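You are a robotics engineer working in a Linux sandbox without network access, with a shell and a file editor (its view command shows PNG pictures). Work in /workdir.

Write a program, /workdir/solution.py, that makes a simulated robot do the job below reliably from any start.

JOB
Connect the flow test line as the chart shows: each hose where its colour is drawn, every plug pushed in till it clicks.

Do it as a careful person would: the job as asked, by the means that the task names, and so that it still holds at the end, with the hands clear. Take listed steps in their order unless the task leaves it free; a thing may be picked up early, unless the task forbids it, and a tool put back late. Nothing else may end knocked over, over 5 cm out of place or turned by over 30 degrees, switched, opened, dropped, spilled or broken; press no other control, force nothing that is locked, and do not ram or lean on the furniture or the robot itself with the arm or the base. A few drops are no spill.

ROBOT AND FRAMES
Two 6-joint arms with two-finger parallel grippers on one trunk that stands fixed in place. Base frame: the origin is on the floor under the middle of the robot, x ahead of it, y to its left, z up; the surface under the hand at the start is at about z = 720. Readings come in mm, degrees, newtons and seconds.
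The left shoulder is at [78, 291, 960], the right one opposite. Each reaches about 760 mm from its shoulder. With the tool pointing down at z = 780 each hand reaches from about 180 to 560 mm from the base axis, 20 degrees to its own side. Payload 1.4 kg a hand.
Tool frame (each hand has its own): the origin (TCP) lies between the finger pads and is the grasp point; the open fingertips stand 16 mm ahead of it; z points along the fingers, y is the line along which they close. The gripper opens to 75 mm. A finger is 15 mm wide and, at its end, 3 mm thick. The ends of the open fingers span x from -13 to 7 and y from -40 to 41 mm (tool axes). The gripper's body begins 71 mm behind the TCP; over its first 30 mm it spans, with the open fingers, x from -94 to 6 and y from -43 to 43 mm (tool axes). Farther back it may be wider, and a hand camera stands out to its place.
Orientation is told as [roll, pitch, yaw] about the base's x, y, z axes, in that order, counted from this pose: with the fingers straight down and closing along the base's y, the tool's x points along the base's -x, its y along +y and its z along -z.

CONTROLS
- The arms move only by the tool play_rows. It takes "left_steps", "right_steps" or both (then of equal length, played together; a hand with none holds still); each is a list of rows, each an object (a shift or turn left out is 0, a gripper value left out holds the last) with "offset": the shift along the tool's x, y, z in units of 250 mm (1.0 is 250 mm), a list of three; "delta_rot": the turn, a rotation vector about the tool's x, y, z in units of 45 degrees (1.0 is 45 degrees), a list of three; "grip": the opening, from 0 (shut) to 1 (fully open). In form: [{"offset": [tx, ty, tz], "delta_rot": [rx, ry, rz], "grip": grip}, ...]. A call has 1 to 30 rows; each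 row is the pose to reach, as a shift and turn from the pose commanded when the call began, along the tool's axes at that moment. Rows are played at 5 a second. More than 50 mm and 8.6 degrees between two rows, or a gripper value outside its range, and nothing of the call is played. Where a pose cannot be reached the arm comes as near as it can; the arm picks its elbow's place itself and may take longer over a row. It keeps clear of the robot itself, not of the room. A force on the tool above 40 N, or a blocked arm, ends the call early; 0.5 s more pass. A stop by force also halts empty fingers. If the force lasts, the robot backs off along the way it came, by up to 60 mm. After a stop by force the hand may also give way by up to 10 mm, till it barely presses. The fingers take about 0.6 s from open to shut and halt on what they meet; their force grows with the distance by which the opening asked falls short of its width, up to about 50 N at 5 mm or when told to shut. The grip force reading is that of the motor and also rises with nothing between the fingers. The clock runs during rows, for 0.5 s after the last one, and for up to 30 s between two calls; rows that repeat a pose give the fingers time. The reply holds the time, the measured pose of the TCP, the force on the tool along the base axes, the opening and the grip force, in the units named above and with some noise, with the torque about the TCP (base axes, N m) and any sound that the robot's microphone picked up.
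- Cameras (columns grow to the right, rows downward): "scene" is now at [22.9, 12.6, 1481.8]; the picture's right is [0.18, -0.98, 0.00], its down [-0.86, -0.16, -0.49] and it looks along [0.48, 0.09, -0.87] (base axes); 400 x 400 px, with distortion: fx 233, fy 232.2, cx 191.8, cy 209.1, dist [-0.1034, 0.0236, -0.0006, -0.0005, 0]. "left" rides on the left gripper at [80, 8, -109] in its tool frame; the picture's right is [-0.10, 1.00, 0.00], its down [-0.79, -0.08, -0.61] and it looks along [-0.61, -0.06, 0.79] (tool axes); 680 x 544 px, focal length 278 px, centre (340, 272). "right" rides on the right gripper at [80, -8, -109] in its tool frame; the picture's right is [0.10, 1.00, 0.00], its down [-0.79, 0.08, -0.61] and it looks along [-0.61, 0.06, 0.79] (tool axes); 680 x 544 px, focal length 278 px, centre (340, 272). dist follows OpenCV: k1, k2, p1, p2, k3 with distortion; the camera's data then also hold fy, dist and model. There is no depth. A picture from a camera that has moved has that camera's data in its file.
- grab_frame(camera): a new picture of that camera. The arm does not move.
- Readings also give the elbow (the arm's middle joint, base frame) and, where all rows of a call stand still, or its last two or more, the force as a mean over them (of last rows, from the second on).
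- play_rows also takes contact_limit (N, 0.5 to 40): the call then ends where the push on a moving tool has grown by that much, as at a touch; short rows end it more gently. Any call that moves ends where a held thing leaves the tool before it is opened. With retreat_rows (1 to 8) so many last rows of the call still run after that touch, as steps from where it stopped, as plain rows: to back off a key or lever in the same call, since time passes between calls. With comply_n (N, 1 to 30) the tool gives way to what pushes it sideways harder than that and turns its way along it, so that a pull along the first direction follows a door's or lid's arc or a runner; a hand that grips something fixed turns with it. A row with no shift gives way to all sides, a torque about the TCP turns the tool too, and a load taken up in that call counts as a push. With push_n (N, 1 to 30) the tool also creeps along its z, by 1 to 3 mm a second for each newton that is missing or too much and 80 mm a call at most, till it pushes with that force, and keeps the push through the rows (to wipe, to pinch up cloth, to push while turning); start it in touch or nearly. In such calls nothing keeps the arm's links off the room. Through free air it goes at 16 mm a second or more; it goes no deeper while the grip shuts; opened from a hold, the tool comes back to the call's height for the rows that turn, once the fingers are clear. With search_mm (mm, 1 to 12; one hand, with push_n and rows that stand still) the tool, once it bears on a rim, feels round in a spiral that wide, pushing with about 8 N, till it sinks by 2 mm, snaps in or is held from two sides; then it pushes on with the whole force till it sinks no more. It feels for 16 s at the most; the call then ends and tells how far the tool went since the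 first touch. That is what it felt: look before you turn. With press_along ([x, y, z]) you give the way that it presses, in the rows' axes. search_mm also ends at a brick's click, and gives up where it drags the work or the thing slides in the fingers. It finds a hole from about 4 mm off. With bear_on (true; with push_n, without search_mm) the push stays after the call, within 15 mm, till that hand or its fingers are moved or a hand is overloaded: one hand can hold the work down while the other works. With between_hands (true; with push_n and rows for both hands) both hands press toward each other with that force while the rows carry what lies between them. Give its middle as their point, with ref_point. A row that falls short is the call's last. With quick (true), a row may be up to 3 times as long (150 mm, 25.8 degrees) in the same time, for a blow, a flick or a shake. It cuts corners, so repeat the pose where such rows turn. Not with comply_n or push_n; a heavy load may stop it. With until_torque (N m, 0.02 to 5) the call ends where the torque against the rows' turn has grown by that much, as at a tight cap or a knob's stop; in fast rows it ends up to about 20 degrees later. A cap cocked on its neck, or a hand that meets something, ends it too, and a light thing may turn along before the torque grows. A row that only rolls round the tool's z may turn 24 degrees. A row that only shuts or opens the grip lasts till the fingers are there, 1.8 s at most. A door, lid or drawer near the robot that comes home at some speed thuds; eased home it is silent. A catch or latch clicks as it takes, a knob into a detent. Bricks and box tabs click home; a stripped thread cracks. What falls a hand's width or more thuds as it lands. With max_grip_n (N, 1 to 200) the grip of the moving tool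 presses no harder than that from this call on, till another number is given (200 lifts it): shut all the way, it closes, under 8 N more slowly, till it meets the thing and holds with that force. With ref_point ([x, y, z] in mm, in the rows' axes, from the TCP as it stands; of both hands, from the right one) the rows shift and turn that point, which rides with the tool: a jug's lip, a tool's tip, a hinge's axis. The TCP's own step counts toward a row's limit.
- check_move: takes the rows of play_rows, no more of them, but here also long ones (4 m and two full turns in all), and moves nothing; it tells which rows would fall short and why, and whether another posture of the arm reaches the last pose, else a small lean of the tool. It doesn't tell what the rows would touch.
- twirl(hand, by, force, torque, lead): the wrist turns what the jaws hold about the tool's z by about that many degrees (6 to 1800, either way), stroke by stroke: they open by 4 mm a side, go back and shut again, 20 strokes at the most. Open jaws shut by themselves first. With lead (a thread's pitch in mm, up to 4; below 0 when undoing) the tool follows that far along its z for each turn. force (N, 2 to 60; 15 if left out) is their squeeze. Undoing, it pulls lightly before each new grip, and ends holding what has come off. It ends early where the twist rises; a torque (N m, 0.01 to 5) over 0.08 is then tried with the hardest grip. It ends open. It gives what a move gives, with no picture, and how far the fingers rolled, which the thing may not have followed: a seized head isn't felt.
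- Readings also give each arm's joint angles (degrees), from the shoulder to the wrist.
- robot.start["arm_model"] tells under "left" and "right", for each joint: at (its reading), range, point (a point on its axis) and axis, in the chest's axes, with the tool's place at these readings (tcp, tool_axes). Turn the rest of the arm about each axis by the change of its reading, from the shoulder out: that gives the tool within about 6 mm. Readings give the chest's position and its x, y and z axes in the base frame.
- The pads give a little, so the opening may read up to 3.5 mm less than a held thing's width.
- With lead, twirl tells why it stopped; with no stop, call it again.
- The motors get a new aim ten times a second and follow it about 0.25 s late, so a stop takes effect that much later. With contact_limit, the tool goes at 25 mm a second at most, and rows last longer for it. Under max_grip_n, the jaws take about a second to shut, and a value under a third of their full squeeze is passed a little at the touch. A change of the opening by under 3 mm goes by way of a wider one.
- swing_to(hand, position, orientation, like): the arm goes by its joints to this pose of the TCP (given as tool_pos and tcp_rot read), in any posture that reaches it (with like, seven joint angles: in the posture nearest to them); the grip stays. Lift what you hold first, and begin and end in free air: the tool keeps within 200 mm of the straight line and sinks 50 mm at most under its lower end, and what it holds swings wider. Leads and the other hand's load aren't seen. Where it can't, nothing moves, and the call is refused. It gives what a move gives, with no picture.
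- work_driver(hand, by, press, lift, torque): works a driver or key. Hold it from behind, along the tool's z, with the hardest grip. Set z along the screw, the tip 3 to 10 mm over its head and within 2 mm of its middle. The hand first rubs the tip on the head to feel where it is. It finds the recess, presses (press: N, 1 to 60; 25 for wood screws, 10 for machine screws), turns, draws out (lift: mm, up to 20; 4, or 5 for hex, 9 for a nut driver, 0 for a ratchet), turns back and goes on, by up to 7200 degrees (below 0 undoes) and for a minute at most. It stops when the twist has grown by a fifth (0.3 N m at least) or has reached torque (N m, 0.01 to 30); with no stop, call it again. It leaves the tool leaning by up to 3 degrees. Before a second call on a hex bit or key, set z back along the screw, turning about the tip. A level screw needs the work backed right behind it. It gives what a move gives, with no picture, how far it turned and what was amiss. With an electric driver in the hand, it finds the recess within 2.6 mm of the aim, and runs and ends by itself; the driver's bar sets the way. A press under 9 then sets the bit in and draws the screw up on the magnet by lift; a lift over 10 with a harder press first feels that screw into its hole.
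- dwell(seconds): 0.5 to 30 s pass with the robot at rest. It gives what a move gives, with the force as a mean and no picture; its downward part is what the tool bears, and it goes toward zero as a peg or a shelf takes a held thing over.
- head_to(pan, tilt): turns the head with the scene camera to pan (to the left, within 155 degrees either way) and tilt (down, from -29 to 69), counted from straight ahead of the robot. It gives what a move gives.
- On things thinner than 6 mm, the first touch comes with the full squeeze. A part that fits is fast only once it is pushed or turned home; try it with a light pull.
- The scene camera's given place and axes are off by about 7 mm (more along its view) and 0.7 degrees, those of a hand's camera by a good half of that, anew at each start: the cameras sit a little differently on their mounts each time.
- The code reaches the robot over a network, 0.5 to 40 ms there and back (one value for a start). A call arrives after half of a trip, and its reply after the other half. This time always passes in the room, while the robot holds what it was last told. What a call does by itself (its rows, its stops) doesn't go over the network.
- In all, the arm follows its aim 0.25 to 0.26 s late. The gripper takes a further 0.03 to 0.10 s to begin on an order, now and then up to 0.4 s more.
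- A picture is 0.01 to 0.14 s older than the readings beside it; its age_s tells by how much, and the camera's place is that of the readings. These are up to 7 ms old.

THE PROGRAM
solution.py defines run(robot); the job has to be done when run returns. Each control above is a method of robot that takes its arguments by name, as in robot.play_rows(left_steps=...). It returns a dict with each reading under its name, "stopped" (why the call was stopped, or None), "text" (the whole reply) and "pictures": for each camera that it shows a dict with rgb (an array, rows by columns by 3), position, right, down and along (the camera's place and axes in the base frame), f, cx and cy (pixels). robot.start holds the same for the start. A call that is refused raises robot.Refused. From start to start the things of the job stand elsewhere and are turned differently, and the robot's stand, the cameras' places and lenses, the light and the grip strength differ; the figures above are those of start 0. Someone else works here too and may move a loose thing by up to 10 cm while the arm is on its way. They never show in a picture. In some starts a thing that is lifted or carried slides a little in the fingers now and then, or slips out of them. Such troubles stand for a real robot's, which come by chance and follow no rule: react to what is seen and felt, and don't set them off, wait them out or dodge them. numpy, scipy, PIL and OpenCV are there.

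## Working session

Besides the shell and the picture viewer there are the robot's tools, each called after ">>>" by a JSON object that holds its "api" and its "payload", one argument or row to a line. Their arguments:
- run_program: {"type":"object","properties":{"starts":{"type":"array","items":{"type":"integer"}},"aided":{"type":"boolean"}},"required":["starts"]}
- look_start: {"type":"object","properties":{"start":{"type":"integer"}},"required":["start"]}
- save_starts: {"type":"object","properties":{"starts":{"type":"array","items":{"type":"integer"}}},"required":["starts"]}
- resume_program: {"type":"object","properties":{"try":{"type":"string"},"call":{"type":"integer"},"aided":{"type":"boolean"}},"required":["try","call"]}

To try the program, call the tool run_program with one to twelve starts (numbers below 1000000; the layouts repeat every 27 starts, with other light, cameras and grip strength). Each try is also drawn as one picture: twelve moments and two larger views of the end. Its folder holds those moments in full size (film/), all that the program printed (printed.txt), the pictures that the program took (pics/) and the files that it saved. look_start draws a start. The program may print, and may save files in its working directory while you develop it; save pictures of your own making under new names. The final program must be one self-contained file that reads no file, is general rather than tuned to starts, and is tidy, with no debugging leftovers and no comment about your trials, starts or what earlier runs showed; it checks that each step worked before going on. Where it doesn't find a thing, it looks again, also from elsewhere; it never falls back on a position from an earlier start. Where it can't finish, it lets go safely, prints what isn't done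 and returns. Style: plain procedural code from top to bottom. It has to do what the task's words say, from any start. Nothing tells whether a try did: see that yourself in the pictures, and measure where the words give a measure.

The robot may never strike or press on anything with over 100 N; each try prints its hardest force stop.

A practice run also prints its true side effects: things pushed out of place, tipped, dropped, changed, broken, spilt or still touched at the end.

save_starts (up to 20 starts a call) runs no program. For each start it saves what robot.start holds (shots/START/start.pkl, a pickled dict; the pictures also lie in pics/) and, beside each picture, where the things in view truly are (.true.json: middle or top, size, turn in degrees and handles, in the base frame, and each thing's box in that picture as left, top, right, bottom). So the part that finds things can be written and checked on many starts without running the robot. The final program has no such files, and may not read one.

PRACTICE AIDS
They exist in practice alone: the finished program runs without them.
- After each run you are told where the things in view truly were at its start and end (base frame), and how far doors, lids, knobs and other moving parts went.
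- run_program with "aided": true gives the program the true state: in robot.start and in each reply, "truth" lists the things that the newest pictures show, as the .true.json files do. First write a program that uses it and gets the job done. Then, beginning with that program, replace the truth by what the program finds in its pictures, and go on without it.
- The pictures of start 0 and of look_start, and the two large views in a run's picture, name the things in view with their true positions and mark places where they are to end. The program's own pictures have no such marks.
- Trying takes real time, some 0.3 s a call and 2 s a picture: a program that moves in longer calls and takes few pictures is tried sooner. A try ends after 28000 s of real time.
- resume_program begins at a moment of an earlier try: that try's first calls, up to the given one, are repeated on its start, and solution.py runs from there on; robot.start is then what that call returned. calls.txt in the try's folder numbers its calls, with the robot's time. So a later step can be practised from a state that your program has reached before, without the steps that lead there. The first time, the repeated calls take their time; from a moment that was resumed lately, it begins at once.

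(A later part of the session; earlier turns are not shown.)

```bash
cd /workdir/dev; wc -l p*.py dbg.py; cat build.sh; cat p1_geom.py p2_plugs.py
```

```text
  240 p1_geom.py
  284 p2_plugs.py
  206 p3_arm.py
  132 p4_survey.py
  251 p5_plan.py
  215 p6_work.py
   55 dbg.py
 1383 total
cd /workdir; cat dev/p1_geom.py dev/p2_plugs.py dev/p3_arm.py dev/p4_survey.py dev/p5_plan.py dev/p6_work.py dev/dbg.py > solution.py; python3 -m py_compile solution.py; date
"""Connect the flow test line: read the chart, then push each hose's two plugs home in their sockets.

The work is done in the bench frame: its origin lies in the middle of the row of sockets, x points into
the instruments, y to the left and z up (mm). The arms' readings are too coarse for the sockets, so a hand
camera finds its own place in that frame from the instruments' fronts in each picture.
"""
import itertools

import cv2
import numpy as np
from scipy import ndimage
from scipy.spatial import cKDTree
from scipy.spatial.transform import Rotation

# The instruments: sockets from left to right, the fronts' (left, right, top) edges, and the table top.
SOCKET_Y = np.array([177.5, 117.0, 73.0, 22.0, -22.0, -73.0, -117.0, -182.5])
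FRONTS = [(211, 143, 85), (138, 52, 75), (43, -43, 60), (-52, -138, 80), (-147, -217, 70)]
TABLE_Z = -40.0
CHART_X = 150.0
DBG = {}
FRONT_AREA = (250.0, 110.0, 500.0, 180.0)
FRONT_SCALE = 2.0

HANDS = ("left", "right")
SIDE = {"left": 1, "right": -1}
TOOL_DOWN = np.diag([-1.0, 1.0, -1.0])


# ---------------------------------------------------------------- geometry

def frame(axes, origin):
    pose = np.eye(4)
    pose[:3, :3], pose[:3, 3] = axes, origin
    return pose


def turn(vector):
    return Rotation.from_rotvec(vector, degrees=True).as_matrix()


def turn_vector(axes):
    return Rotation.from_matrix(axes).as_rotvec(degrees=True)


def carry(pose, points):
    return np.asarray(points, float) @ pose[:3, :3].T + pose[:3, 3]


def nudged(pose, change):
    """The pose shifted by change[:3] and turned about its own origin by change[3:]."""
    return frame(turn(change[3:]) @ pose[:3, :3], pose[:3, 3] + change[:3])


def shifted(pose, shift):
    return frame(pose[:3, :3], pose[:3, 3] + shift)


def raised(pose, height):
    """The pose lifted to this height, if it lies lower."""
    return shifted(pose, [0, 0, max(height - pose[2, 3], 0)])


def tool_pose(origin, lean, yaw=0.0, roll=0.0):
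    """A tool pose with the fingers leaning forward from straight down."""
    return frame(turn([0, 0, yaw]) @ turn([roll, 0, 0]) @ turn([0, -lean, 0]) @ TOOL_DOWN, origin)


def project(view, points, camera=None):
    camera = view["camera"] if camera is None else camera
    local = (np.asarray(points, float) - camera[:3, 3]) @ camera[:3, :3]
    return local[..., :2] / np.maximum(local[..., 2:], 1.0) * view["f"] + view["centre"]


def sample(image, pixels, outside=0):
    pixels = np.clip(pixels, -9, 9999).astype(np.float32)
    return cv2.remap(image, pixels[..., 0], pixels[..., 1], cv2.INTER_LINEAR, borderValue=outside)


def robust_fit(misses, change, doubt, spread):
    """The change, of about the size doubt, that makes the misses least; those beyond spread count little."""
    for _ in range(12):
        miss = misses(change)
        rates = np.array([(misses(change + step) - miss) / 1e-3 for step in 1e-3 * np.eye(len(change))])
        weighted = rates / (spread ** 2 + miss ** 2)
        step = np.linalg.solve(weighted @ rates.T + np.diag(1 / doubt ** 2), weighted @ miss + change / doubt ** 2)
        change = change - step
        if np.abs(step).max() < 0.02:
            break
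    return change


# ---------------------------------------------------------------- where the camera is

def front_pixel(y, z):
    return (FRONT_AREA[0] - y) * FRONT_SCALE, (FRONT_AREA[1] - z) * FRONT_SCALE


def front_point(column, row):
    return np.stack([0.0 * column, FRONT_AREA[0] - column / FRONT_SCALE, FRONT_AREA[1] - row / FRONT_SCALE], -1)


def front_image(view, image, camera):
    """The instruments' fronts as seen square on."""
    columns, rows = np.meshgrid(np.arange(FRONT_AREA[2] * FRONT_SCALE), np.arange(FRONT_AREA[3] * FRONT_SCALE))
    return sample(image, project(view, front_point(columns, rows), camera))


def peak_place(score, row, column):
    """The (column, row) of a peak of a score map, to a fraction of a pixel."""
    shifts = []
    for a, b, c in (score[row, column - 1:column + 2], score[row - 1:row + 2, column]):
        shifts.append(0.5 * (a - c) / min(a - 2 * b + c, -1e-9))
    return np.array([column, row]) + shifts


def fit_camera(view, points, pixels, guess, first=None, spread=0.3, trust=(8.0, 2.0)):
    """The camera pose near the guess that puts the points at the pixels, and each point's miss."""
    def misses(change):
        return project(view, points, nudged(guess, change)) - pixels

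    change = np.zeros(6)
    if first is not None:
        change = np.concatenate([first[:3, 3] - guess[:3, 3], turn_vector(first[:3, :3] @ guess[:3, :3].T)])
    change = robust_fit(lambda change: misses(change).ravel(), change, np.repeat(trust, 3), spread)
    return nudged(guess, change), np.linalg.norm(misses(change), axis=1)


def socket_marks(view, camera):
    """Points of the fronts that look like a socket: a dark hole in a brass ring."""
    rgb = front_image(view, view["rgb"], camera)
    radius = np.hypot(*np.mgrid[-22:23, -22:23]) / FRONT_SCALE
    hole = cv2.GaussianBlur((radius > 3.5).astype(np.float32), (0, 0), 1.5)[8:-8, 8:-8]
    ring = cv2.GaussianBlur(((radius > 4.5) & (radius < 8.7)).astype(np.float32), (0, 0), 1.5)
    dark = np.pad(cv2.matchTemplate(rgb[..., 0], hole, cv2.TM_CCOEFF_NORMED), 14)
    brass = np.pad(cv2.matchTemplate(rgb[..., :2].mean(2) - rgb[..., 2], ring, cv2.TM_CCOEFF_NORMED), 22)
    peaks = np.argwhere((dark == ndimage.maximum_filter(dark, 15)) & (dark > 0.65) & (brass > 0.4))
    places = np.array([peak_place(dark, *peak) for peak in peaks[:60]]).reshape(-1, 2)
    return front_point(places[:, 0], places[:, 1])


def find_socket_row(view, guess):
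    """The camera pose from the row of empty sockets, starting from a rough guess; None if it is not seen."""
    marks = socket_marks(view, guess)
    share = (SOCKET_Y - SOCKET_Y[0]) / (SOCKET_Y[-1] - SOCKET_Y[0])
    for first in marks:
        for last in marks[marks[:, 1] < first[1] - 200]:
            apart = np.linalg.norm(first + share[:, None, None] * (last - first) - marks, axis=2)
            seen = apart.min(1) < 15
            if seen.sum() < 7:
                continue
            sockets = np.outer(SOCKET_Y[seen], [0, 1, 0])
            pixels = project(view, marks[apart.argmin(1)[seen]], guess)
            camera, _ = fit_camera(view, sockets, pixels, guess, spread=30.0, trust=(9000.0, 200.0))
            camera, misses = fit_camera(view, sockets, pixels, guess, camera, trust=(300.0, 4.0))
            if misses.max() < 0.8:
                return camera
    return None


def set_upright(view, camera):
    """Turn a camera pose about the row of sockets till the instruments' sides stand upright."""
    rows = slice(int(front_pixel(0, 33)[1]), int(front_pixel(0, -33)[1]))
    sides = [int(front_pixel(y, 0)[0]) for front in FRONTS for y in front[:2]]
    for angles in (np.arange(-9, 9.1, 1.0), np.arange(-1.5, 1.6, 0.25)):
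        sharpness = []
        for angle in angles:
            image = front_image(view, view["grey"], frame(turn([0, angle, 0]), [0, 0, 0]) @ camera)
            edges = np.diff(image[rows], axis=1).mean(0)
            sharpness.append(sum(np.sum(edges[side - 8:side + 8] ** 2) for side in sides))
        best = angles[np.argmax(sharpness)]
        near = np.abs(angles - best) <= 1.0
        curve = np.polyfit(angles[near], np.array(sharpness)[near], 2) if near.sum() > 2 else [0]
        if curve[0] < 0:
            best = np.clip(-curve[1] / (2 * curve[0]), best - 0.5, best + 0.5)
        camera = frame(turn([0, best, 0]), [0, 0, 0]) @ camera
    return camera


def learn_landmarks(view, hidden):
    """Patches of the fronts (sockets, their labels, the names) by which later pictures are placed."""
    image = front_image(view, view["grey"], view["camera"])
    covered = front_image(view, 1 - hidden.astype(np.float32), view["camera"]) < 0.99
    spots = [(y, 0, 8, 8) for y in SOCKET_Y] + [(y + dy, -21, 9, 10) for y in SOCKET_Y for dy in (-7, 7)]
    for left, right, top in FRONTS:
        spots += [(y, top - drop, 10, 8) for y in np.linspace(left - 14, right + 14, 4) for drop in (11, 27)]
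    landmarks = []
    for y, z, half_width, half_height in spots:
        column, row = (int(v) for v in front_pixel(y, z))
        across, up = int(half_width * FRONT_SCALE), int(half_height * FRONT_SCALE)
        box = np.s_[row - up:row + up + 1, column - across:column + across + 1]
        if not covered[box].any() and image[box].std() > 0.12 * image[box].mean():
            landmarks.append((column, row, cv2.GaussianBlur(image, (0, 0), 1.0)[box]))
    return landmarks


def match_landmarks(view, landmarks, camera, reach, least):
    """The landmarks found within reach (mm) of where this camera pose puts them: points and pixels."""
    margin = int(reach * FRONT_SCALE)
    image = np.pad(cv2.GaussianBlur(front_image(view, view["grey"], camera), (0, 0), 0.7), margin)
    known, found = [], []
    for column, row, patch in landmarks:
        up, across = patch.shape[0] // 2, patch.shape[1] // 2
        window = image[row - up:row + up + 2 * margin + 1, column - across:column + across + 2 * margin + 1]
        score = cv2.matchTemplate(window, patch, cv2.TM_CCOEFF_NORMED)
        peak = np.unravel_index(np.argmax(score), score.shape)
        if least < score[peak] < 1.0 and 0 < min(peak) and max(peak) < 2 * margin:
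            known.append((column, row))
            found.append(peak_place(score, *peak) - margin + (column, row))
    known, found = np.array(known, float).reshape(-1, 2), np.array(found).reshape(-1, 2)
    return front_point(*known.T), front_point(*found.T)


def place_camera(view, landmarks, guess):
    """The camera pose from the landmarks, or None where too few of them agree."""
    points, found = match_landmarks(view, landmarks, guess, 26, 0.7)
    if len(points) < 5:
        return None
    shifts = found - points
    slack = 2.0 + 0.06 * np.linalg.norm(points[:, None] - points, axis=2)
    alike = np.linalg.norm(shifts[:, None] - shifts, axis=2) < slack
    agreed = alike[np.argmax(alike.sum(1))]
    camera = None
    for spread in (8.0, 1.0):
        camera, _ = fit_camera(view, points[agreed], project(view, found[agreed], guess), guess, camera, spread,
                               (8.0 * spread, 2.0 * spread))
    for reach in (6, 2):
        points, found = match_landmarks(view, landmarks, camera, reach, 0.85)
        if len(points) < 5:
            return None
        camera, misses = fit_camera(view, points, project(view, found, camera), guess, camera)
    view["dbg"] = (len(points), int((misses < 0.6).sum()), round(float(np.median(misses)), 2))
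    return camera if np.sum(misses < 0.6) >= 5 else None


def make_view(picture):
    rgb = picture["rgb"].astype(np.float32)
    left, _, right = np.linalg.svd(np.column_stack([picture["right"], picture["down"], picture["along"]]))
    return {"rgb": rgb, "grey": rgb.mean(2), "f": picture["f"],
            "centre": np.array([picture["cx"], picture["cy"]]) - 0.5,
            "read": frame(left @ right, picture["position"])}


# ---------------------------------------------------------------- plugs and hoses

# A plug's own frame lies in the middle of its coloured sleeve, with x toward the pin.
COLOURS = ("red", "yellow", "green", "blue")
SLEEVE_RADIUS = 7.2
SLEEVE_HALF = 12.7
PIN_END = 23.0
NUT_END = -23.0
PLUG_BALLS = ((-18, 5), (-7, 7.5), (0, 7.5), (7, 7.5), (19, 3.5))  # x and radius
LYING_Z = TABLE_Z + 7.5
SEATED_X = -15.5  # a latched plug's middle is nearer to the instrument than this
HOSE_RADIUS = 3.0

# A finger's outline in the tool's x and z, with its thickness there; the first point is its lowest corner.
FINGER = np.array([(6.5, 15.5, 3), (-3.5, 15.5, 3), (7, -4, 8), (-24, -7, 8), (9, -61, 30), (-44, -28, 18)])


def add_colours(view, balance):
    """Give a view each hose colour's strength per pixel, and a mask of that colour."""
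    red, green, blue = np.moveaxis(cv2.GaussianBlur(view["rgb"] * balance, (0, 0), 0.7), 2, 0)
    strengths = (red - 1.5 * green + 0.5 * np.minimum(blue, green), np.minimum(red, green) - blue,
                 green - np.maximum(red, blue), blue - (np.maximum(red, green) + red) / 2)
    level = np.maximum(np.maximum(red, green), blue)
    levels = (1.2 * level + 20, 0.5 * level + 80, 0.5 * level + 30, 1.3 * level + 20)
    view["strength"], view["purity"], view["mask"] = {}, {}, {}
    for colour, strength, level in zip(COLOURS, strengths, levels):
        purity = np.maximum(strength, 0) / level
        sure = (purity > 0.18) & (strength > 0.4 * ndimage.maximum_filter(strength, 5))
        gloss = cv2.morphologyEx(np.uint8(sure), cv2.MORPH_CLOSE, np.ones((9, 9), np.uint8)) & (purity > 0.1)
        view["strength"][colour], view["purity"][colour] = np.maximum(strength, 0), purity
        view["mask"][colour] = sure | (gloss > 0)


def finger_mask(view, mount, gap):
    """The pixels that the hand's own fingers and body hide."""
    mask = np.zeros(view["grey"].shape, np.uint8)
    for side in (1, -1):
        for part in (FINGER[:4], FINGER[2:]):
            points = [(x, side * (gap / 2 + y), z) for x, z, thickness in part for y in (0, thickness)]
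            cv2.fillConvexPoly(mask, cv2.convexHull(np.round(project(view, points, mount)).astype(np.int32)), 1)
    body = [(x, y * (45 + gap / 3), z) for x in (6, -94) for y in (1, -1) for z in (-58, -130)]
    cv2.fillConvexPoly(mask, cv2.convexHull(project(view, body, mount).astype(np.int32)), 1)
    return cv2.dilate(mask, np.ones((3, 3), np.uint8)).astype(np.float32)


def plug_pose(middle, yaw, rise=0.0):
    return frame(turn([0, 0, yaw]) @ turn([0, -rise, 0]), middle)


def heading(plug):
    """A plug's yaw, and how far its pin points upward (degrees)."""
    return np.degrees(np.arctan2(plug[1, 0], plug[0, 0])), np.degrees(np.arcsin(np.clip(plug[2, 0], -1, 1)))


def sleeve_outline(view, colour, plug):
    """Points (plug frame) on the sleeve's outline that nothing covers, with pixels and normals."""
    angles = np.linspace(0, 2 * np.pi, 32, endpoint=False)
    rim = np.array([(x, SLEEVE_RADIUS * np.cos(a), SLEEVE_RADIUS * np.sin(a))
                    for x in (SLEEVE_HALF, -SLEEVE_HALF) for a in angles])
    flat = project(view, carry(plug, rim))
    hull = cv2.convexHull(flat.astype(np.float32), returnPoints=False)[:, 0]
    hull = np.append(hull, hull[0])
    sides = np.diff(flat[hull], axis=0)
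    lengths = np.linalg.norm(sides, axis=1) + 1e-9
    along = np.append(0, np.cumsum(lengths))
    stops = np.linspace(0, along[-1], 60, endpoint=False)
    points = np.column_stack([np.interp(stops, along, axis) for axis in rim[hull].T])
    pixels = project(view, carry(plug, points))
    normals = (sides[:, ::-1] * (1, -1) / lengths[:, None])[np.searchsorted(along, stops, "right") - 1]
    nut = carry(plug, np.outer(np.linspace(-SLEEVE_HALF, NUT_END, 7), [1, 0, 0])) - view["camera"][:3, 3]
    rays = carry(plug, points) - view["camera"][:3, 3]
    rays /= np.linalg.norm(rays, axis=1, keepdims=True)
    free = np.linalg.norm(np.cross(rays[:, None], nut), axis=2).min(1) > 5.6
    free &= sample(view["covered"][colour], pixels[None], 1)[0] < 0.1
    return points[free], pixels[free], normals[free]


def sleeve_edges(view, colour, plug, reach):
    """Where the sleeve's colour ends near its outline: outline points, edge pixels, normals, points tried."""
    points, pixels, normals = sleeve_outline(view, colour, plug)
    if not len(points):
        return points, pixels, normals, 0
    scale = view["f"] / max((plug[:3, 3] - view["camera"][:3, 3]) @ view["camera"][:3, 2], 30.0)
    span = int(2 * max(reach * scale, 1.5))
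    steps = np.arange(-span - 5, span + 6) / 2
    lines = pixels[:, None] + normals[:, None] * steps[:, None]
    strength, purity = sample(view["strength"][colour], lines), sample(view["purity"][colour], lines)
    drop = strength[:, 3:-7] - strength[:, 7:-3]
    ends = (purity[:, :-10] > 0.15) & (purity[:, 10:] < 0.5 * purity[:, :-10])
    ends &= drop == ndimage.maximum_filter1d(drop, 5, axis=1)
    ends[:, [0, -1]] = False
    best = np.argmax(ends * drop * (1 - 0.5 * (steps[5:-5] / steps[-6]) ** 2), axis=1)
    found = np.flatnonzero(ends[np.arange(len(best)), best])
    a, b, c = (drop[found, best[found] + k] for k in (-1, 0, 1))
    offsets = steps[5:-5][best[found]] + 0.25 * (a - c) / np.minimum(a - 2 * b + c, -1e-6)
    return points[found], pixels[found] + normals[found] * offsets[:, None], normals[found], len(points)


def fit_plug(views, colour, guess, doubt, reaches=(5, 3, 1.5), first=None):
    """Fit a plug to its sleeve's outline; doubt is how far (x, y, z, rise, yaw) it may be from the guess.

    Returns the pose and, for each view, the share of the outline that was found on it."""
    def moved(change):
        return guess @ frame(turn([0, change[3], change[4]]), change[:3])

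    def misses(change):
        plug = moved(change)
        return [np.sum((project(view, carry(plug, points)) - pixels) * normals, axis=1)
                for view, (points, pixels, normals, _) in zip(views, edges)]

    change = np.zeros(5)
    if first is not None:
        local = np.linalg.inv(guess) @ first
        change = np.append(local[:3, 3], turn_vector(local[:3, :3])[1:])
    for reach in reaches:
        edges = [sleeve_edges(view, colour, moved(change), reach) for view in views]
        change = robust_fit(lambda change: np.concatenate(misses(change)), change, doubt, 0.4 * reach)
    shares = [np.sum(np.abs(miss) < 0.9) / max(edge[3], 20) for miss, edge in zip(misses(change), edges)]
    return moved(change), shares


def pixel_rays(view, rows, columns):
    flat = (np.stack([columns, rows], -1) - view["centre"]) / view["f"]
    return flat @ view["camera"][:3, :2].T + view["camera"][:3, 2]


def add_evidence(view):
    """Give a view a map for each colour: 1 on its hose, -1 on bare ground, 0 where nothing can be told."""
    rays, eye = pixel_rays(view, *np.indices(view["grey"].shape)), view["camera"][:3, 3]
    _, y, z = np.moveaxis(eye - rays * eye[0] / np.maximum(rays[..., :1], 1e-3), 2, 0)
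    seen = (z < 34) & (view["hidden"] == 0)
    brass = np.any([np.hypot(y - socket, z) < 10.5 for socket in SOCKET_Y], axis=0)
    view["evidence"], view["covered"] = {}, {}
    for colour, mask in view["mask"].items():
        others = np.any([view["mask"][other] for other in COLOURS if other != colour], axis=0)
        others = ndimage.binary_dilation(others, iterations=2)
        bare = ~others & ~ndimage.binary_closing(mask, iterations=2)
        view["evidence"][colour] = seen * ((mask & ~(brass & (colour == "yellow"))).astype(np.float32) - bare)
        view["covered"][colour] = np.maximum(view["hidden"], others)


def spots_behind(view, mask, heights):
    """For each pixel of the mask the points of its ray at these heights, and which lie over the bench."""
    rays, eye = pixel_rays(view, *np.nonzero(mask))[:30000], view["camera"][:3, 3]
    spots = eye + rays[:, None] * ((heights - eye[2]) / np.minimum(rays[:, 2:], -0.05))[..., None]
    return spots, (spots[..., 0] < -2) & (np.abs(spots[..., 1]) < 330)


def trace_hose(views, colour):
    """Points along the middle of a hose, where the views agree; of several such along a ray, the lowest."""
    heights = np.arange(TABLE_Z + 3, 75, 1.5)
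    blurred = [cv2.GaussianBlur(view["evidence"][colour], (0, 0), 1.2) for view in views]
    traces = []
    for view in views:
        width = cv2.distanceTransform(np.uint8(view["evidence"][colour] > 0), cv2.DIST_L2, 5)
        middle = (width > 0) & (width < 12) & (width > ndimage.maximum_filter(width, 3) - 0.5)
        if middle.any():
            spots, over_bench = spots_behind(view, middle, heights)
            match = sum(sample(image, project(other, spots)) for other, image in zip(views, blurred) if other is not view)
            peaks = (match == ndimage.maximum_filter1d(match, 3, axis=1)) & (match > 0.3)
            peaks[:, 0] |= np.abs(match[:, 0]) < 0.05
            rank = (np.minimum(match, len(views) - 1.6) + 1 - 0.002 * heights) * (peaks & over_bench)
            traces.append(spots[np.arange(len(spots)), rank.argmax(1)][rank.max(1) > 0])
    points = np.concatenate(traces + [np.zeros((0, 3))])
    seen_by = sum(cKDTree(trace).query(points)[0] < 5 for trace in traces)
    points = points[(seen_by > 1) | (points[:, 2] < LYING_Z)]
    return points[cKDTree(points).query(points, 6)[0][:, -1] < 6]


def along_hose(hose, plug):
    """Poses on the traced hose behind a plug, about 10 mm apart, with x pointing back toward the plug."""
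    point, way, poses = carry(plug, [NUT_END, 0, 0]), -plug[:3, 0], []
    while len(poses) < 32:
        ahead, aside = (hose - point) @ way, np.linalg.norm(np.cross(hose - point, way), axis=1)
        misfit = np.where((ahead > 6) & (ahead < 32) & (aside < 3 + 0.4 * ahead), aside + 0.4 * abs(ahead - 10), 99)
        if np.min(misfit, initial=99) == 99:
            break
        step = hose[np.linalg.norm(hose - hose[misfit.argmin()], axis=1) < 4].mean(0) - point
        point, way = point + step, (step + 3 * way) / np.linalg.norm(step + 3 * way)
        poses.append(plug_pose(point, np.degrees(np.arctan2(-way[1], -way[0]))))
    return poses


def plug_likeness(views, colour, middles, axes):
    """How well a plug at each middle, turned in each way, explains the views; 1 is the best."""
    probes = [(x, y, 0, 0.4 / 15) for x in (-10, -5, 0, 5, 10) for y in (-4.5, 0, 4.5)]
    probes += [(x, y, 0, -0.15 / 4) for x in (-7, 7) for y in (-10.5, 10.5)]
    probes += [(20, y, 4, -0.1 / 3) for y in (-4, 0, 4)] + [(-18, y, 4, -0.15 / 3) for y in (-3, 0, 3)]
    probes += [(x, 0, 0, 0.14 / 3) for x in (-27, -31, -35)] + [(-27, y, 0, -0.03) for y in (-7, 7)]
    probes = np.array(probes)
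    points = middles[:, None] + (probes[:, :3] @ np.swapaxes(axes, 1, 2)).reshape(-1, 3)
    seen = sum(sample(view["evidence"][colour], project(view, points)) for view in views)
    seen /= np.maximum(sum(1 - sample(view["hidden"], project(view, middles[:, None]), 1) for view in views), 2)
    return seen.reshape(len(middles), len(axes), -1) @ probes[:, 3]


def sleeve_spots(views, colour):
    """Points that lie well inside a patch of this colour in two views, or on the table and in one."""
    heights = np.arange(LYING_Z, 45, 3.0)
    cores, found = [], [np.zeros((0, 3))]
    for view in views:
        drop = np.maximum(-pixel_rays(view, *np.indices(view["grey"].shape))[..., 2], 0.1)
        width = cv2.distanceTransform(np.uint8(view["evidence"][colour] >= 0), cv2.DIST_L2, 5)
        thick = (width - 0.5) * (view["camera"][2, 3] - LYING_Z) / drop / view["f"] > 3.8
        cores.append(np.where(thick, view["evidence"][colour], -1))
    for view, core in zip(views, cores):
        spots, over_bench = spots_behind(view, core > 0, heights)
        if len(spots):
            match = sum(sample(image, project(other, spots)) for other, image in zip(views, cores))
            found.append(spots[over_bench & (match > np.where(heights > LYING_Z, 1.3, 0.7))])
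    spots = np.concatenate(found)
    return spots[np.unique(np.round(spots / 2.5), axis=0, return_index=True)[1]]


def settle_plug(views, colour, guess):
    """Fit a plug near a guess; where the outline does not fit well, try again turned this way and that."""
    fits = [fit_plug(views, colour, guess, np.array([5, 5, 1.5, 8, 15.0]), (4, 2.5, 2))]
    for _ in range(2):
        plug, shares = max(fits, key=lambda fit: sum(fit[1]))
        if np.mean(sorted(shares)[-2:]) < 0.88:
            fits += [fit_plug(views, colour, plug @ plug_pose([0, 0, 0], *angles), np.array([4, 4, 3, 12, 12.0]), (4, 2))
                     for angles in ((0, 0), (22, 0), (-22, 0), (0, 22), (0, -22))]
    return max(fits, key=lambda fit: sum(fit[1]))


def find_plugs(views, colour, hose, seated):
    """The loose plugs of a colour, given its traced hose and the plugs that are seated."""
    spots = sleeve_spots(views, colour)
    if len(seated) == 2 or not len(spots):
        return []
    ways = np.array([plug_pose([0, 0, 0], yaw, rise)[:3, :3]
                     for yaw in range(0, 360, 15) for rise in (0, -25, 30, -50)])
    likeness = np.concatenate([plug_likeness(views, colour, part, ways)
                               for part in np.array_split(spots, len(spots) // 300 + 1)])
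    likeness[np.abs(ways[:, 2, 0]) * 10 > spots[:, 2:] - LYING_Z + 1] = 0
    best, candidates, plugs = likeness.max(1) - 0.001 * (spots[:, 2] - LYING_Z), [], []
    while best.max() > 0.25 and len(candidates) < 16 and sum(merit > 1.7 for merit, _ in plugs) < 2 - len(seated):
        index = best.argmax()
        best[np.linalg.norm(spots - spots[index], axis=1) < 10] = 0
        guess = frame(ways[likeness[index].argmax()], spots[index])
        if any(in_line(views, guess, other) for other in seated + [plug for merit, plug in plugs if merit > 1.7]):
            continue
        plug, shares = settle_plug(views, colour, guess)
        for plug in (plug, plug @ plug_pose([0, 0, 0], 180)):
            merit = plug_likeness(views, colour, plug[None, :3, 3], plug[None, :3, :3])[0, 0]
            merit += np.mean(sorted(shares)[-2:])
            merit += 0.04 * len(along_hose(hose, plug)[:5]) - 0.003 * abs(plug[2, 3] - LYING_Z)
            candidates.append((merit, plug))
        plugs = []
        for merit, plug in sorted(candidates, key=lambda candidate: -candidate[0]):
            if merit > 1.2 and not any(in_line(views, plug, other) for other in seated + [p for _, p in plugs]):
                plugs.append((merit, plug))
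    DBG[colour] = candidates
    return [plug for _, plug in plugs[:2 - len(seated)]]


def in_line(views, plug, other):
    """Whether two plugs take up the same place in all of the views but one."""
    apart = 0
    for view in views:
        ray = plug[:3, 3] - view["camera"][:3, 3]
        sleeve = carry(other, np.outer([-9, -4.5, 0, 4.5, 9], [1, 0, 0])) - view["camera"][:3, 3]
        apart += np.linalg.norm(np.cross(ray, sleeve), axis=1).min() > 7 * np.linalg.norm(ray)
    return apart < 2


def read_chart(view):
    """The colour drawn at each socket, from the rows of the chart that cut eight lines; None if unclear."""
    y, z = np.meshgrid(np.arange(260, -260, -0.5), np.arange(300, 110, -1.0))
    votes = []
    for slope in np.arange(-0.06, 0.07, 0.02):
        pixels = project(view, np.stack([np.full_like(y, CHART_X), y, z + slope * y], -1))
        masks = [sample(np.float32(view["mask"][colour]), pixels) > 0.5 for colour in COLOURS]
        for row in zip(*masks):
            runs = [(run.start, run.stop - run.start, colour) for colour, line in zip(COLOURS, row)
                    for run, in ndimage.find_objects(ndimage.label(line)[0]) if run.stop - run.start > 6]
            order = tuple(colour for _, _, colour in sorted(runs))
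            if sorted(order) == sorted(COLOURS * 2) and all(width < 34 for _, width, _ in runs):
                votes.append(order)
    chart = max(set(votes), key=votes.count, default=None)
    DBG["chart"] = (len(votes), votes.count(chart))
    return chart if votes.count(chart) > max(10, 0.8 * len(votes)) else None
```

```bash
cd /workdir/dev; cat p3_arm.py p4_survey.py
```

```text
# ---------------------------------------------------------------- the arms

JOINTS = [0, 1, 3, 4, 5, 6]
STIFFNESS = np.array([80.0, 80.0, 80.0, 10.0, 10.0, 10.0])  # N m per radian
FRICTION = np.array([0.25, 0.85, 0.5, 0.4, 0.3, 0.35])  # degrees by which a joint trails its aim
BASE_PLAY = 0.15  # degrees to either side in the first joint's gear


def cross_matrix(v):
    return np.array([[0, -v[2], v[1]], [v[2], 0, -v[0]], [-v[1], v[0], 0]])


def read_pose(arm, joints):
    """The tool's pose in the base frame at these motor angles, and its change per degree of each."""
    pose, axes, points = arm["chest"], [], []
    for axis, point, angle in zip(arm["axes"], arm["points"], np.radians(joints - arm["rest"])):
        axes.append(pose[:3, :3] @ axis)
        points.append(carry(pose, point))
        skew = cross_matrix(axis)
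        swing = np.eye(3) + np.sin(angle) * skew + (1 - np.cos(angle)) * skew @ skew
        pose = pose @ frame(swing, point - swing @ point)
    pose = pose @ arm["tool"]
    return pose, np.hstack([np.radians(np.cross(axes, pose[:3, 3] - points)), axes]).T


def true_pose(arm, joints=None):
    """The tool's pose in the bench frame, corrected by what the pictures have shown so far."""
    joints = arm["joints"] if joints is None else joints
    return nudged(read_pose(arm, joints + arm["error"][6:])[0], arm["error"][:6])


def between(start, end):
    return np.concatenate([end[:3, 3] - start[:3, 3], turn_vector(end[:3, :3] @ start[:3, :3].T)])


def solve_joints(arm, target, joints):
    """The joint angles near the given ones that bring the tool to a bench pose; None if out of reach."""
    for _ in range(30):
        miss = between(true_pose(arm, joints), target)
        if np.abs(miss).max() < 0.02:
            return joints
        rates = read_pose(arm, joints)[1]
        step = np.linalg.solve(rates.T @ rates + 1e-3 * np.eye(6), rates.T @ miss)
        joints = np.clip(joints + step / max(1.0, np.abs(step).max() / 20), *arm["limits"])
    return None


def new_arm(start, hand):
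    model = start["arm_model"][hand]
    axes = np.array(model["axis"])[JOINTS]
    square = Rotation.from_matrix([np.transpose(start["chest axes"]), np.transpose(model["tool_axes"])]).as_matrix()
    arm = {"hand": hand, "chest": frame(square[0], start["chest position"]), "tool": frame(square[1], model["tcp"]),
           "axes": axes / np.linalg.norm(axes, axis=1, keepdims=True), "points": np.array(model["point"])[JOINTS],
           "rest": np.array(model["at"])[JOINTS], "limits": (np.array(model["range"])[JOINTS] + (1.5, -1.5)).T,
           "error": np.zeros(12), "doubt": np.diag(np.repeat([150.0, 1.0, 2.5], [3, 3, 6]) ** 2),
           "way": np.zeros(6), "trim": np.zeros(6), "play": 0.0, "aim": None, "landmarks": [], "balance": 1.0}
    arm["motors"] = arm["seen at"] = arm["rest"]
    arm["mount"] = np.linalg.inv(arm["chest"] @ arm["tool"]) @ make_view(start["pictures"][hand])["read"]
    take_readings(arm, start)
    return arm


def take_readings(arm, reply):
    hand = arm["hand"]
    motors = np.array(reply[hand + "_joint angles"])[JOINTS]
    axes = Rotation.from_euler("xyz", reply[hand + "_tcp_rot"], degrees=True).as_matrix() @ TOOL_DOWN
    pose, rates = read_pose(arm, motors)
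    weights = np.repeat([0.3, 1.0], 3)
    miss = between(pose, frame(axes, reply[hand + "_tool_pos"])) * weights
    motors += np.linalg.lstsq(np.vstack([rates * weights[:, None], np.eye(6)]), np.append(miss, np.zeros(6)), None)[0]
    arm["play"] = np.clip(arm["play"] - (motors[0] - arm["motors"][0]), -BASE_PLAY, BASE_PLAY)
    arm["motors"], arm["joints"] = motors, motors + np.eye(6)[0] * arm["play"]
    arm["gap"] = reply[hand + "_finger_gap"]


def learn_error(arm, tool):
    """Take a seen tool pose into the estimate of the bench's place and the joints' offsets."""
    travel = min(np.linalg.norm(arm["joints"] - arm["seen at"]) / 40, 1.0)
    arm["doubt"] += np.diag(np.repeat([0.5 + travel, 0.1 + 0.3 * travel, 0.1 * travel], [3, 3, 6]) ** 2)
    effect = np.hstack([np.eye(6), read_pose(arm, arm["joints"])[1]])
    noise = np.diag(np.repeat([0.1, 0.05], 3) ** 2)
    gain = arm["doubt"] @ effect.T @ np.linalg.inv(effect @ arm["doubt"] @ effect.T + noise)
    for _ in range(2):
        arm["error"] = arm["error"] + gain @ between(true_pose(arm), tool)
    arm["doubt"] = arm["doubt"] - gain @ effect @ arm["doubt"]
    arm["seen at"] = arm["joints"]


def reset_aim(cell, arm):
    """Make the commanded pose known again by sending the arm to where it is."""
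    pose = read_pose(arm, np.clip(arm["motors"], *arm["limits"]))[0]
    angles = Rotation.from_matrix(pose[:3, :3] @ TOOL_DOWN).as_euler("xyz", degrees=True)
    arm["aim"], arm["trim"] = pose, np.zeros(6)
    try:
        take_readings(arm, cell["robot"].swing_to(hand=arm["hand"], position=pose[:3, 3].tolist(),
                                                  orientation=angles.tolist()))
        arm["aim lost"] = False
    except cell["robot"].Refused:
        arm["aim lost"] = True


def play_poses(cell, arm, poses, gap=None):
    """Command these poses (base frame), one a row. False if the call was stopped."""
    for begin in range(0, len(poses), 30):
        steps = [np.linalg.inv(arm["aim"]) @ pose for pose in poses[begin:begin + 30]]
        rows = [{"offset": (step[:3, 3] / 250).tolist(), "delta_rot": (turn_vector(step[:3, :3]) / 45).tolist(),
                 **({} if gap is None else {"grip": float(gap) / 75})} for step in steps]
        reply = cell["robot"].play_rows(**{arm["hand"] + "_steps": rows})
        take_readings(arm, reply)
        cell["clicked"] |= any(sound in str(reply.get("heard")) for sound in ("snap", "click"))
        cell["popped"] |= "pop" in str(reply.get("heard"))
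        arm["aim"] = poses[begin + len(rows) - 1]
        if reply["stopped"] or "short" in reply["text"]:
            reset_aim(cell, arm)
            return False
    return True


def play(cell, arm, aims, gap=None):
    """Send the motors through these joint angles. False if the call was stopped."""
    poses, last = [], arm["aim"]
    for joints in aims:
        change = between(last, read_pose(arm, joints)[0])
        count = int(max(np.linalg.norm(change[:3]) / 48, np.linalg.norm(change[3:]) / 8.3)) + 1
        poses += [nudged(last, change * (k + 1) / count) for k in range(count)]
        last = poses[-1]
    return play_poses(cell, arm, poses, gap)


def joint_path(arm, poses, speed):
    """Joint angles, one set a row, along straight lines through the poses; None if out of reach."""
    path, joints, here = [], arm["joints"], true_pose(arm)
    for pose in poses:
        change = between(here, pose)
        count = int(max(np.linalg.norm(change[:3]) * 5 / speed, np.linalg.norm(change[3:]) / min(speed / 8, 7))) + 1
        for k in range(count):
            joints = solve_joints(arm, nudged(here, change * (k + 1) / count), joints)
            if joints is None:
                return None
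            path.append(joints)
        here = pose
    return path


def follow(cell, arm, path, gap=None):
    """Drive along a joint path, leading each joint by its friction. False if the arm did not get there."""
    if arm["aim lost"]:
        reset_aim(cell, arm)
    aims, farthest, way = [], arm["joints"], arm["way"]
    for joints in path:
        way = np.where(np.abs(joints - farthest) > 0.1, np.sign(joints - farthest), way)
        farthest = np.where((joints - farthest) * way > 0, joints, farthest)
        aims.append(joints + way * (FRICTION + np.eye(6)[0] * BASE_PLAY) + arm["trim"])
    arm["way"] = way
    if not play(cell, arm, aims, gap):
        return False
    if np.abs(path[-1] - arm["joints"]).max() > 3:
        reset_aim(cell, arm)
        return False
    return True


def move(cell, arm, poses, speed=180.0, gap=None):
    """Take the tool through bench poses at a speed in mm a second. False if it did not get there."""
    path = joint_path(arm, poses, speed)
    arm["trim"] = np.zeros(6)
    return path is not None and follow(cell, arm, path + path[-1:], gap)


def creep(cell, arm, poses, speed=25.0):
    """A short, exact move; what it misses its end by trims the next one. False if it did not get there."""
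    path = joint_path(arm, poses, speed)
    if path is None or not follow(cell, arm, path):
        return False
    arm["trim"] = np.clip(arm["trim"] + 0.5 * (path[-1] - arm["joints"]), -1.5, 1.5)
    return True


def set_gap(cell, arm, gap):
    """Open or shut the fingers with the arm's aim left as it is."""
    return play_poses(cell, arm, [arm["aim"]] * 2, gap) or play_poses(cell, arm, [arm["aim"]] * 2, gap)


def pressing(arm, joints, point, force):
    """The aim at which the arm, held at these joints, exerts a force (N) at a bench point and no torque."""
    lever = (point - true_pose(arm, joints)[:3, 3]) / 1000
    rates = read_pose(arm, joints)[1]
    torques = np.degrees(rates[:3]).T @ force / 1000 + rates[3:].T @ np.cross(lever, force)
    return np.clip(joints + np.degrees(torques / STIFFNESS), *arm["limits"])


def look(cell, arm):
    """A picture by this hand's camera, placed in the bench frame by the landmarks where they are seen."""
    view = make_view(cell["robot"].grab_frame(camera=arm["hand"])["pictures"][arm["hand"]])
    view["camera"] = true_pose(arm) @ arm["mount"]
    view["hidden"] = finger_mask(view, arm["mount"], arm["gap"])
    camera = place_camera(view, arm["landmarks"], view["camera"])
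    view["placed"] = camera is not None
    if view["placed"]:
        view["camera"] = camera
        learn_error(arm, camera @ np.linalg.inv(arm["mount"]))
    add_colours(view, arm["balance"])
    add_evidence(view)
    return view


# ---------------------------------------------------------------- getting to know the bench

def travel(cell, arm, pose, gap=None):
    """Take an empty hand up clear of the hoses, and on to a pose in free air."""
    for _ in range(2):
        here = true_pose(arm)
        if move(cell, arm, [raised(here, 70), pose] if here[2, 3] < 60 else [pose], 220, gap):
            return True
    move(cell, arm, [raised(true_pose(arm), 120)], 100, gap)
    joints = solve_joints(arm, pose, arm["rest"])
    return joints is not None and follow(cell, arm, list(np.linspace(arm["joints"], joints, 25)), gap)


def park(cell, arm):
    """Take a hand up and out to its own side."""
    side = SIDE[arm["hand"]]
    return travel(cell, arm, tool_pose(np.array([300.0, 400.0 * side, 990.0]) + arm["error"][:3], 15, 10 * side))


def fit_mount(arm, views):
    """Correct the camera's place on the hand by where the open fingertips stand in its pictures."""
    brightest = np.max([view["grey"] for view in views], axis=0)
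    tips = np.array([(FINGER[0, 0], y, FINGER[0, 1]) for y in (39, -39)])
    grid = np.stack(np.meshgrid(np.arange(-16, 16, 0.25), np.arange(-14, 18, 0.25)), -1)
    pixels = project(views[0], tips, arm["mount"])
    for pixel in pixels:
        patch = sample(brightest, pixel + grid)
        parts = ndimage.label(patch <= np.mean(np.percentile(patch, (1, 70))))[0]
        finger = grid[parts == np.bincount(parts[parts > 0]).argmax()]
        tip = finger[finger[:, 1] < finger[:, 1].min() + 2]
        pixel += tip.mean(0) - (0, 1)
    mount, misses = fit_camera(views[0], tips, pixels, arm["mount"], spread=3.0, trust=(30.0, 4.0))
    if misses.max() < 1.5 and np.linalg.norm(between(arm["mount"], mount)[:3]) < 20:
        arm["mount"] = mount


def survey(cell, arm):
    """Find the instruments with this hand's camera and learn their landmarks. False if they are not found."""
    views = [make_view(cell["robot"].start["pictures"][arm["hand"]])]
    for x, y, z, lean in ((350, 30, 900, 48), (340, -80, 930, 42), (340, 130, 930, 42), (400, 0, 900, 52)):
        move(cell, arm, [tool_pose(np.array([x, y, z]) + arm["error"][:3], lean)], 200, 75)
        views.append(look(cell, arm))
        guesses = [nudged(views[-1]["read"], np.array([-490, shift - y, -760, 0, 0, 0])) for shift in (0, 70, -70)]
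        rough = next((camera for camera in (find_socket_row(views[-1], g) for g in guesses) if camera is not None), None)
        if rough is None:
            continue
        arm["error"][:3] += rough[:3, 3] - views[-1]["camera"][:3, 3]
        learn_error(arm, set_upright(views[-1], rough) @ np.linalg.inv(arm["mount"]))
        move(cell, arm, [tool_pose([-100, 0, 100], 59)])
        view = look(cell, arm)
        camera = find_socket_row(view, view["camera"])
        if camera is None:
            continue
        view["camera"] = set_upright(view, camera)
        fit_mount(arm, views + [view])
        arm["doubt"] += np.diag(np.repeat([5.0, 1.0, 0.0], [3, 3, 6]) ** 2)
        learn_error(arm, view["camera"] @ np.linalg.inv(arm["mount"]))
        arm["landmarks"] = learn_landmarks(view, finger_mask(view, arm["mount"], arm["gap"]))
        spots = np.stack(np.meshgrid(np.arange(-90, -20, 4.0), np.arange(-130, 130, 4.0), TABLE_Z), -1)[:, :, 0]
        table = np.median(sample(view["rgb"], project(view, spots)), axis=(0, 1)) + 1
        arm["balance"] = (table.mean() / table).astype(np.float32)
        return True
    return False


def find_chart(cell):
    """Read the chart, from further places if need be; None if it cannot be read."""
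    for place, lean in (([-70, 0, 270], 64), ([-100, 0, 290], 68), ([-50, 0, 250], 70)):
        for _ in HANDS:
            travel(cell, cell["arms"][0], tool_pose(place, lean), 0)
            chart = read_chart(look(cell, cell["arms"][0]))
            if chart:
                return chart
            park(cell, cell["arms"][0])
            cell["arms"].reverse()
    return None


def seated_pose(socket):
    return plug_pose([-SLEEVE_HALF, SOCKET_Y[socket], 0], 0)


def check_seated(cell, views):
    """Strike off the sockets that are seen empty and, after a pop, those whose plug stands out."""
    sleeve = [[(x, y, 2) for x in (-8, -4, 0, 4) for y in (-4, 0, 4)]]
    for socket in sorted(cell["seated"]):
        plug, colour = seated_pose(socket), cell["chart"][socket]
        empty = np.mean([sample(view["evidence"][colour], project(view, carry(plug, sleeve))) for view in views]) < -0.1
        if empty or cell["popped"] and fit_plug(views, colour, plug, np.array([4, 1, 1, 3, 4.0]))[0][0, 3] < SEATED_X:
            cell["seated"].remove(socket)
    cell["popped"] = False


def loose_ends(colour, hose, loose, seated):
    """A hose's loose ends: each a plug with poses along its hose. A hidden plug is put where the hose is last seen."""
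    walks = [along_hose(hose, plug) for plug in loose + seated]
    returns = [[pose @ plug_pose([0, 0, 0], 180) for pose in walk[:7:-1]] for walk in walks]
    ends = [{"colour": colour, "plug": plug, "hose": walk if len(walk) > 5 else walk + back, "seen": True}
            for plug, walk, back in zip(loose, walks, returns[::-1])]
    if len(walks) == 1 and returns[0]:
        plug = returns[0][0] @ plug_pose([25, 0, 0], 0)
        ends.append({"colour": colour, "plug": plug, "hose": returns[0], "seen": False})
    return ends


def look_over(cell, variant):
    """Look at the bench from three places. Returns the hoses' loose ends and what lies about; None if unsure.

    What lies about is a table of points: x, y, z, radius and the number of the colour."""
    x, y, z, lean = ((-170, 0, 150, 15), (-185, 35, 190, 6), (-140, -35, 135, 24))[variant % 3]
    travel(cell, cell["arms"][0], tool_pose([-75, 25 - y, 125], 3))
    views = [look(cell, cell["arms"][0])]
    for arm in cell["arms"]:
        travel(cell, arm, tool_pose([x, y + 120 * SIDE[arm["hand"]], z], lean))
        views.append(look(cell, arm))
    views = [view for view in views if view["placed"]]
    if len(views) < 2:
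        return None
    check_seated(cell, views)
    ends, things = [], []
    for number, colour in enumerate(COLOURS):
        hose = trace_hose(views, colour)
        seated = [seated_pose(socket) for socket in cell["seated"] if cell["chart"][socket] == colour]
        loose = find_plugs(views, colour, hose, seated)
        ends += loose_ends(colour, hose, loose, seated)
        for plug in loose + seated:
            hose = hose[np.any(np.abs(carry(np.linalg.inv(plug), hose)) > (20, 8, 12), axis=1)]
            things.append([(*carry(plug, [x, 0, 0]), radius, number) for x, radius in PLUG_BALLS])
        things.append(np.column_stack([hose, np.full((len(hose), 2), (HOSE_RADIUS, number))]))
    return ends, np.concatenate(things)
```

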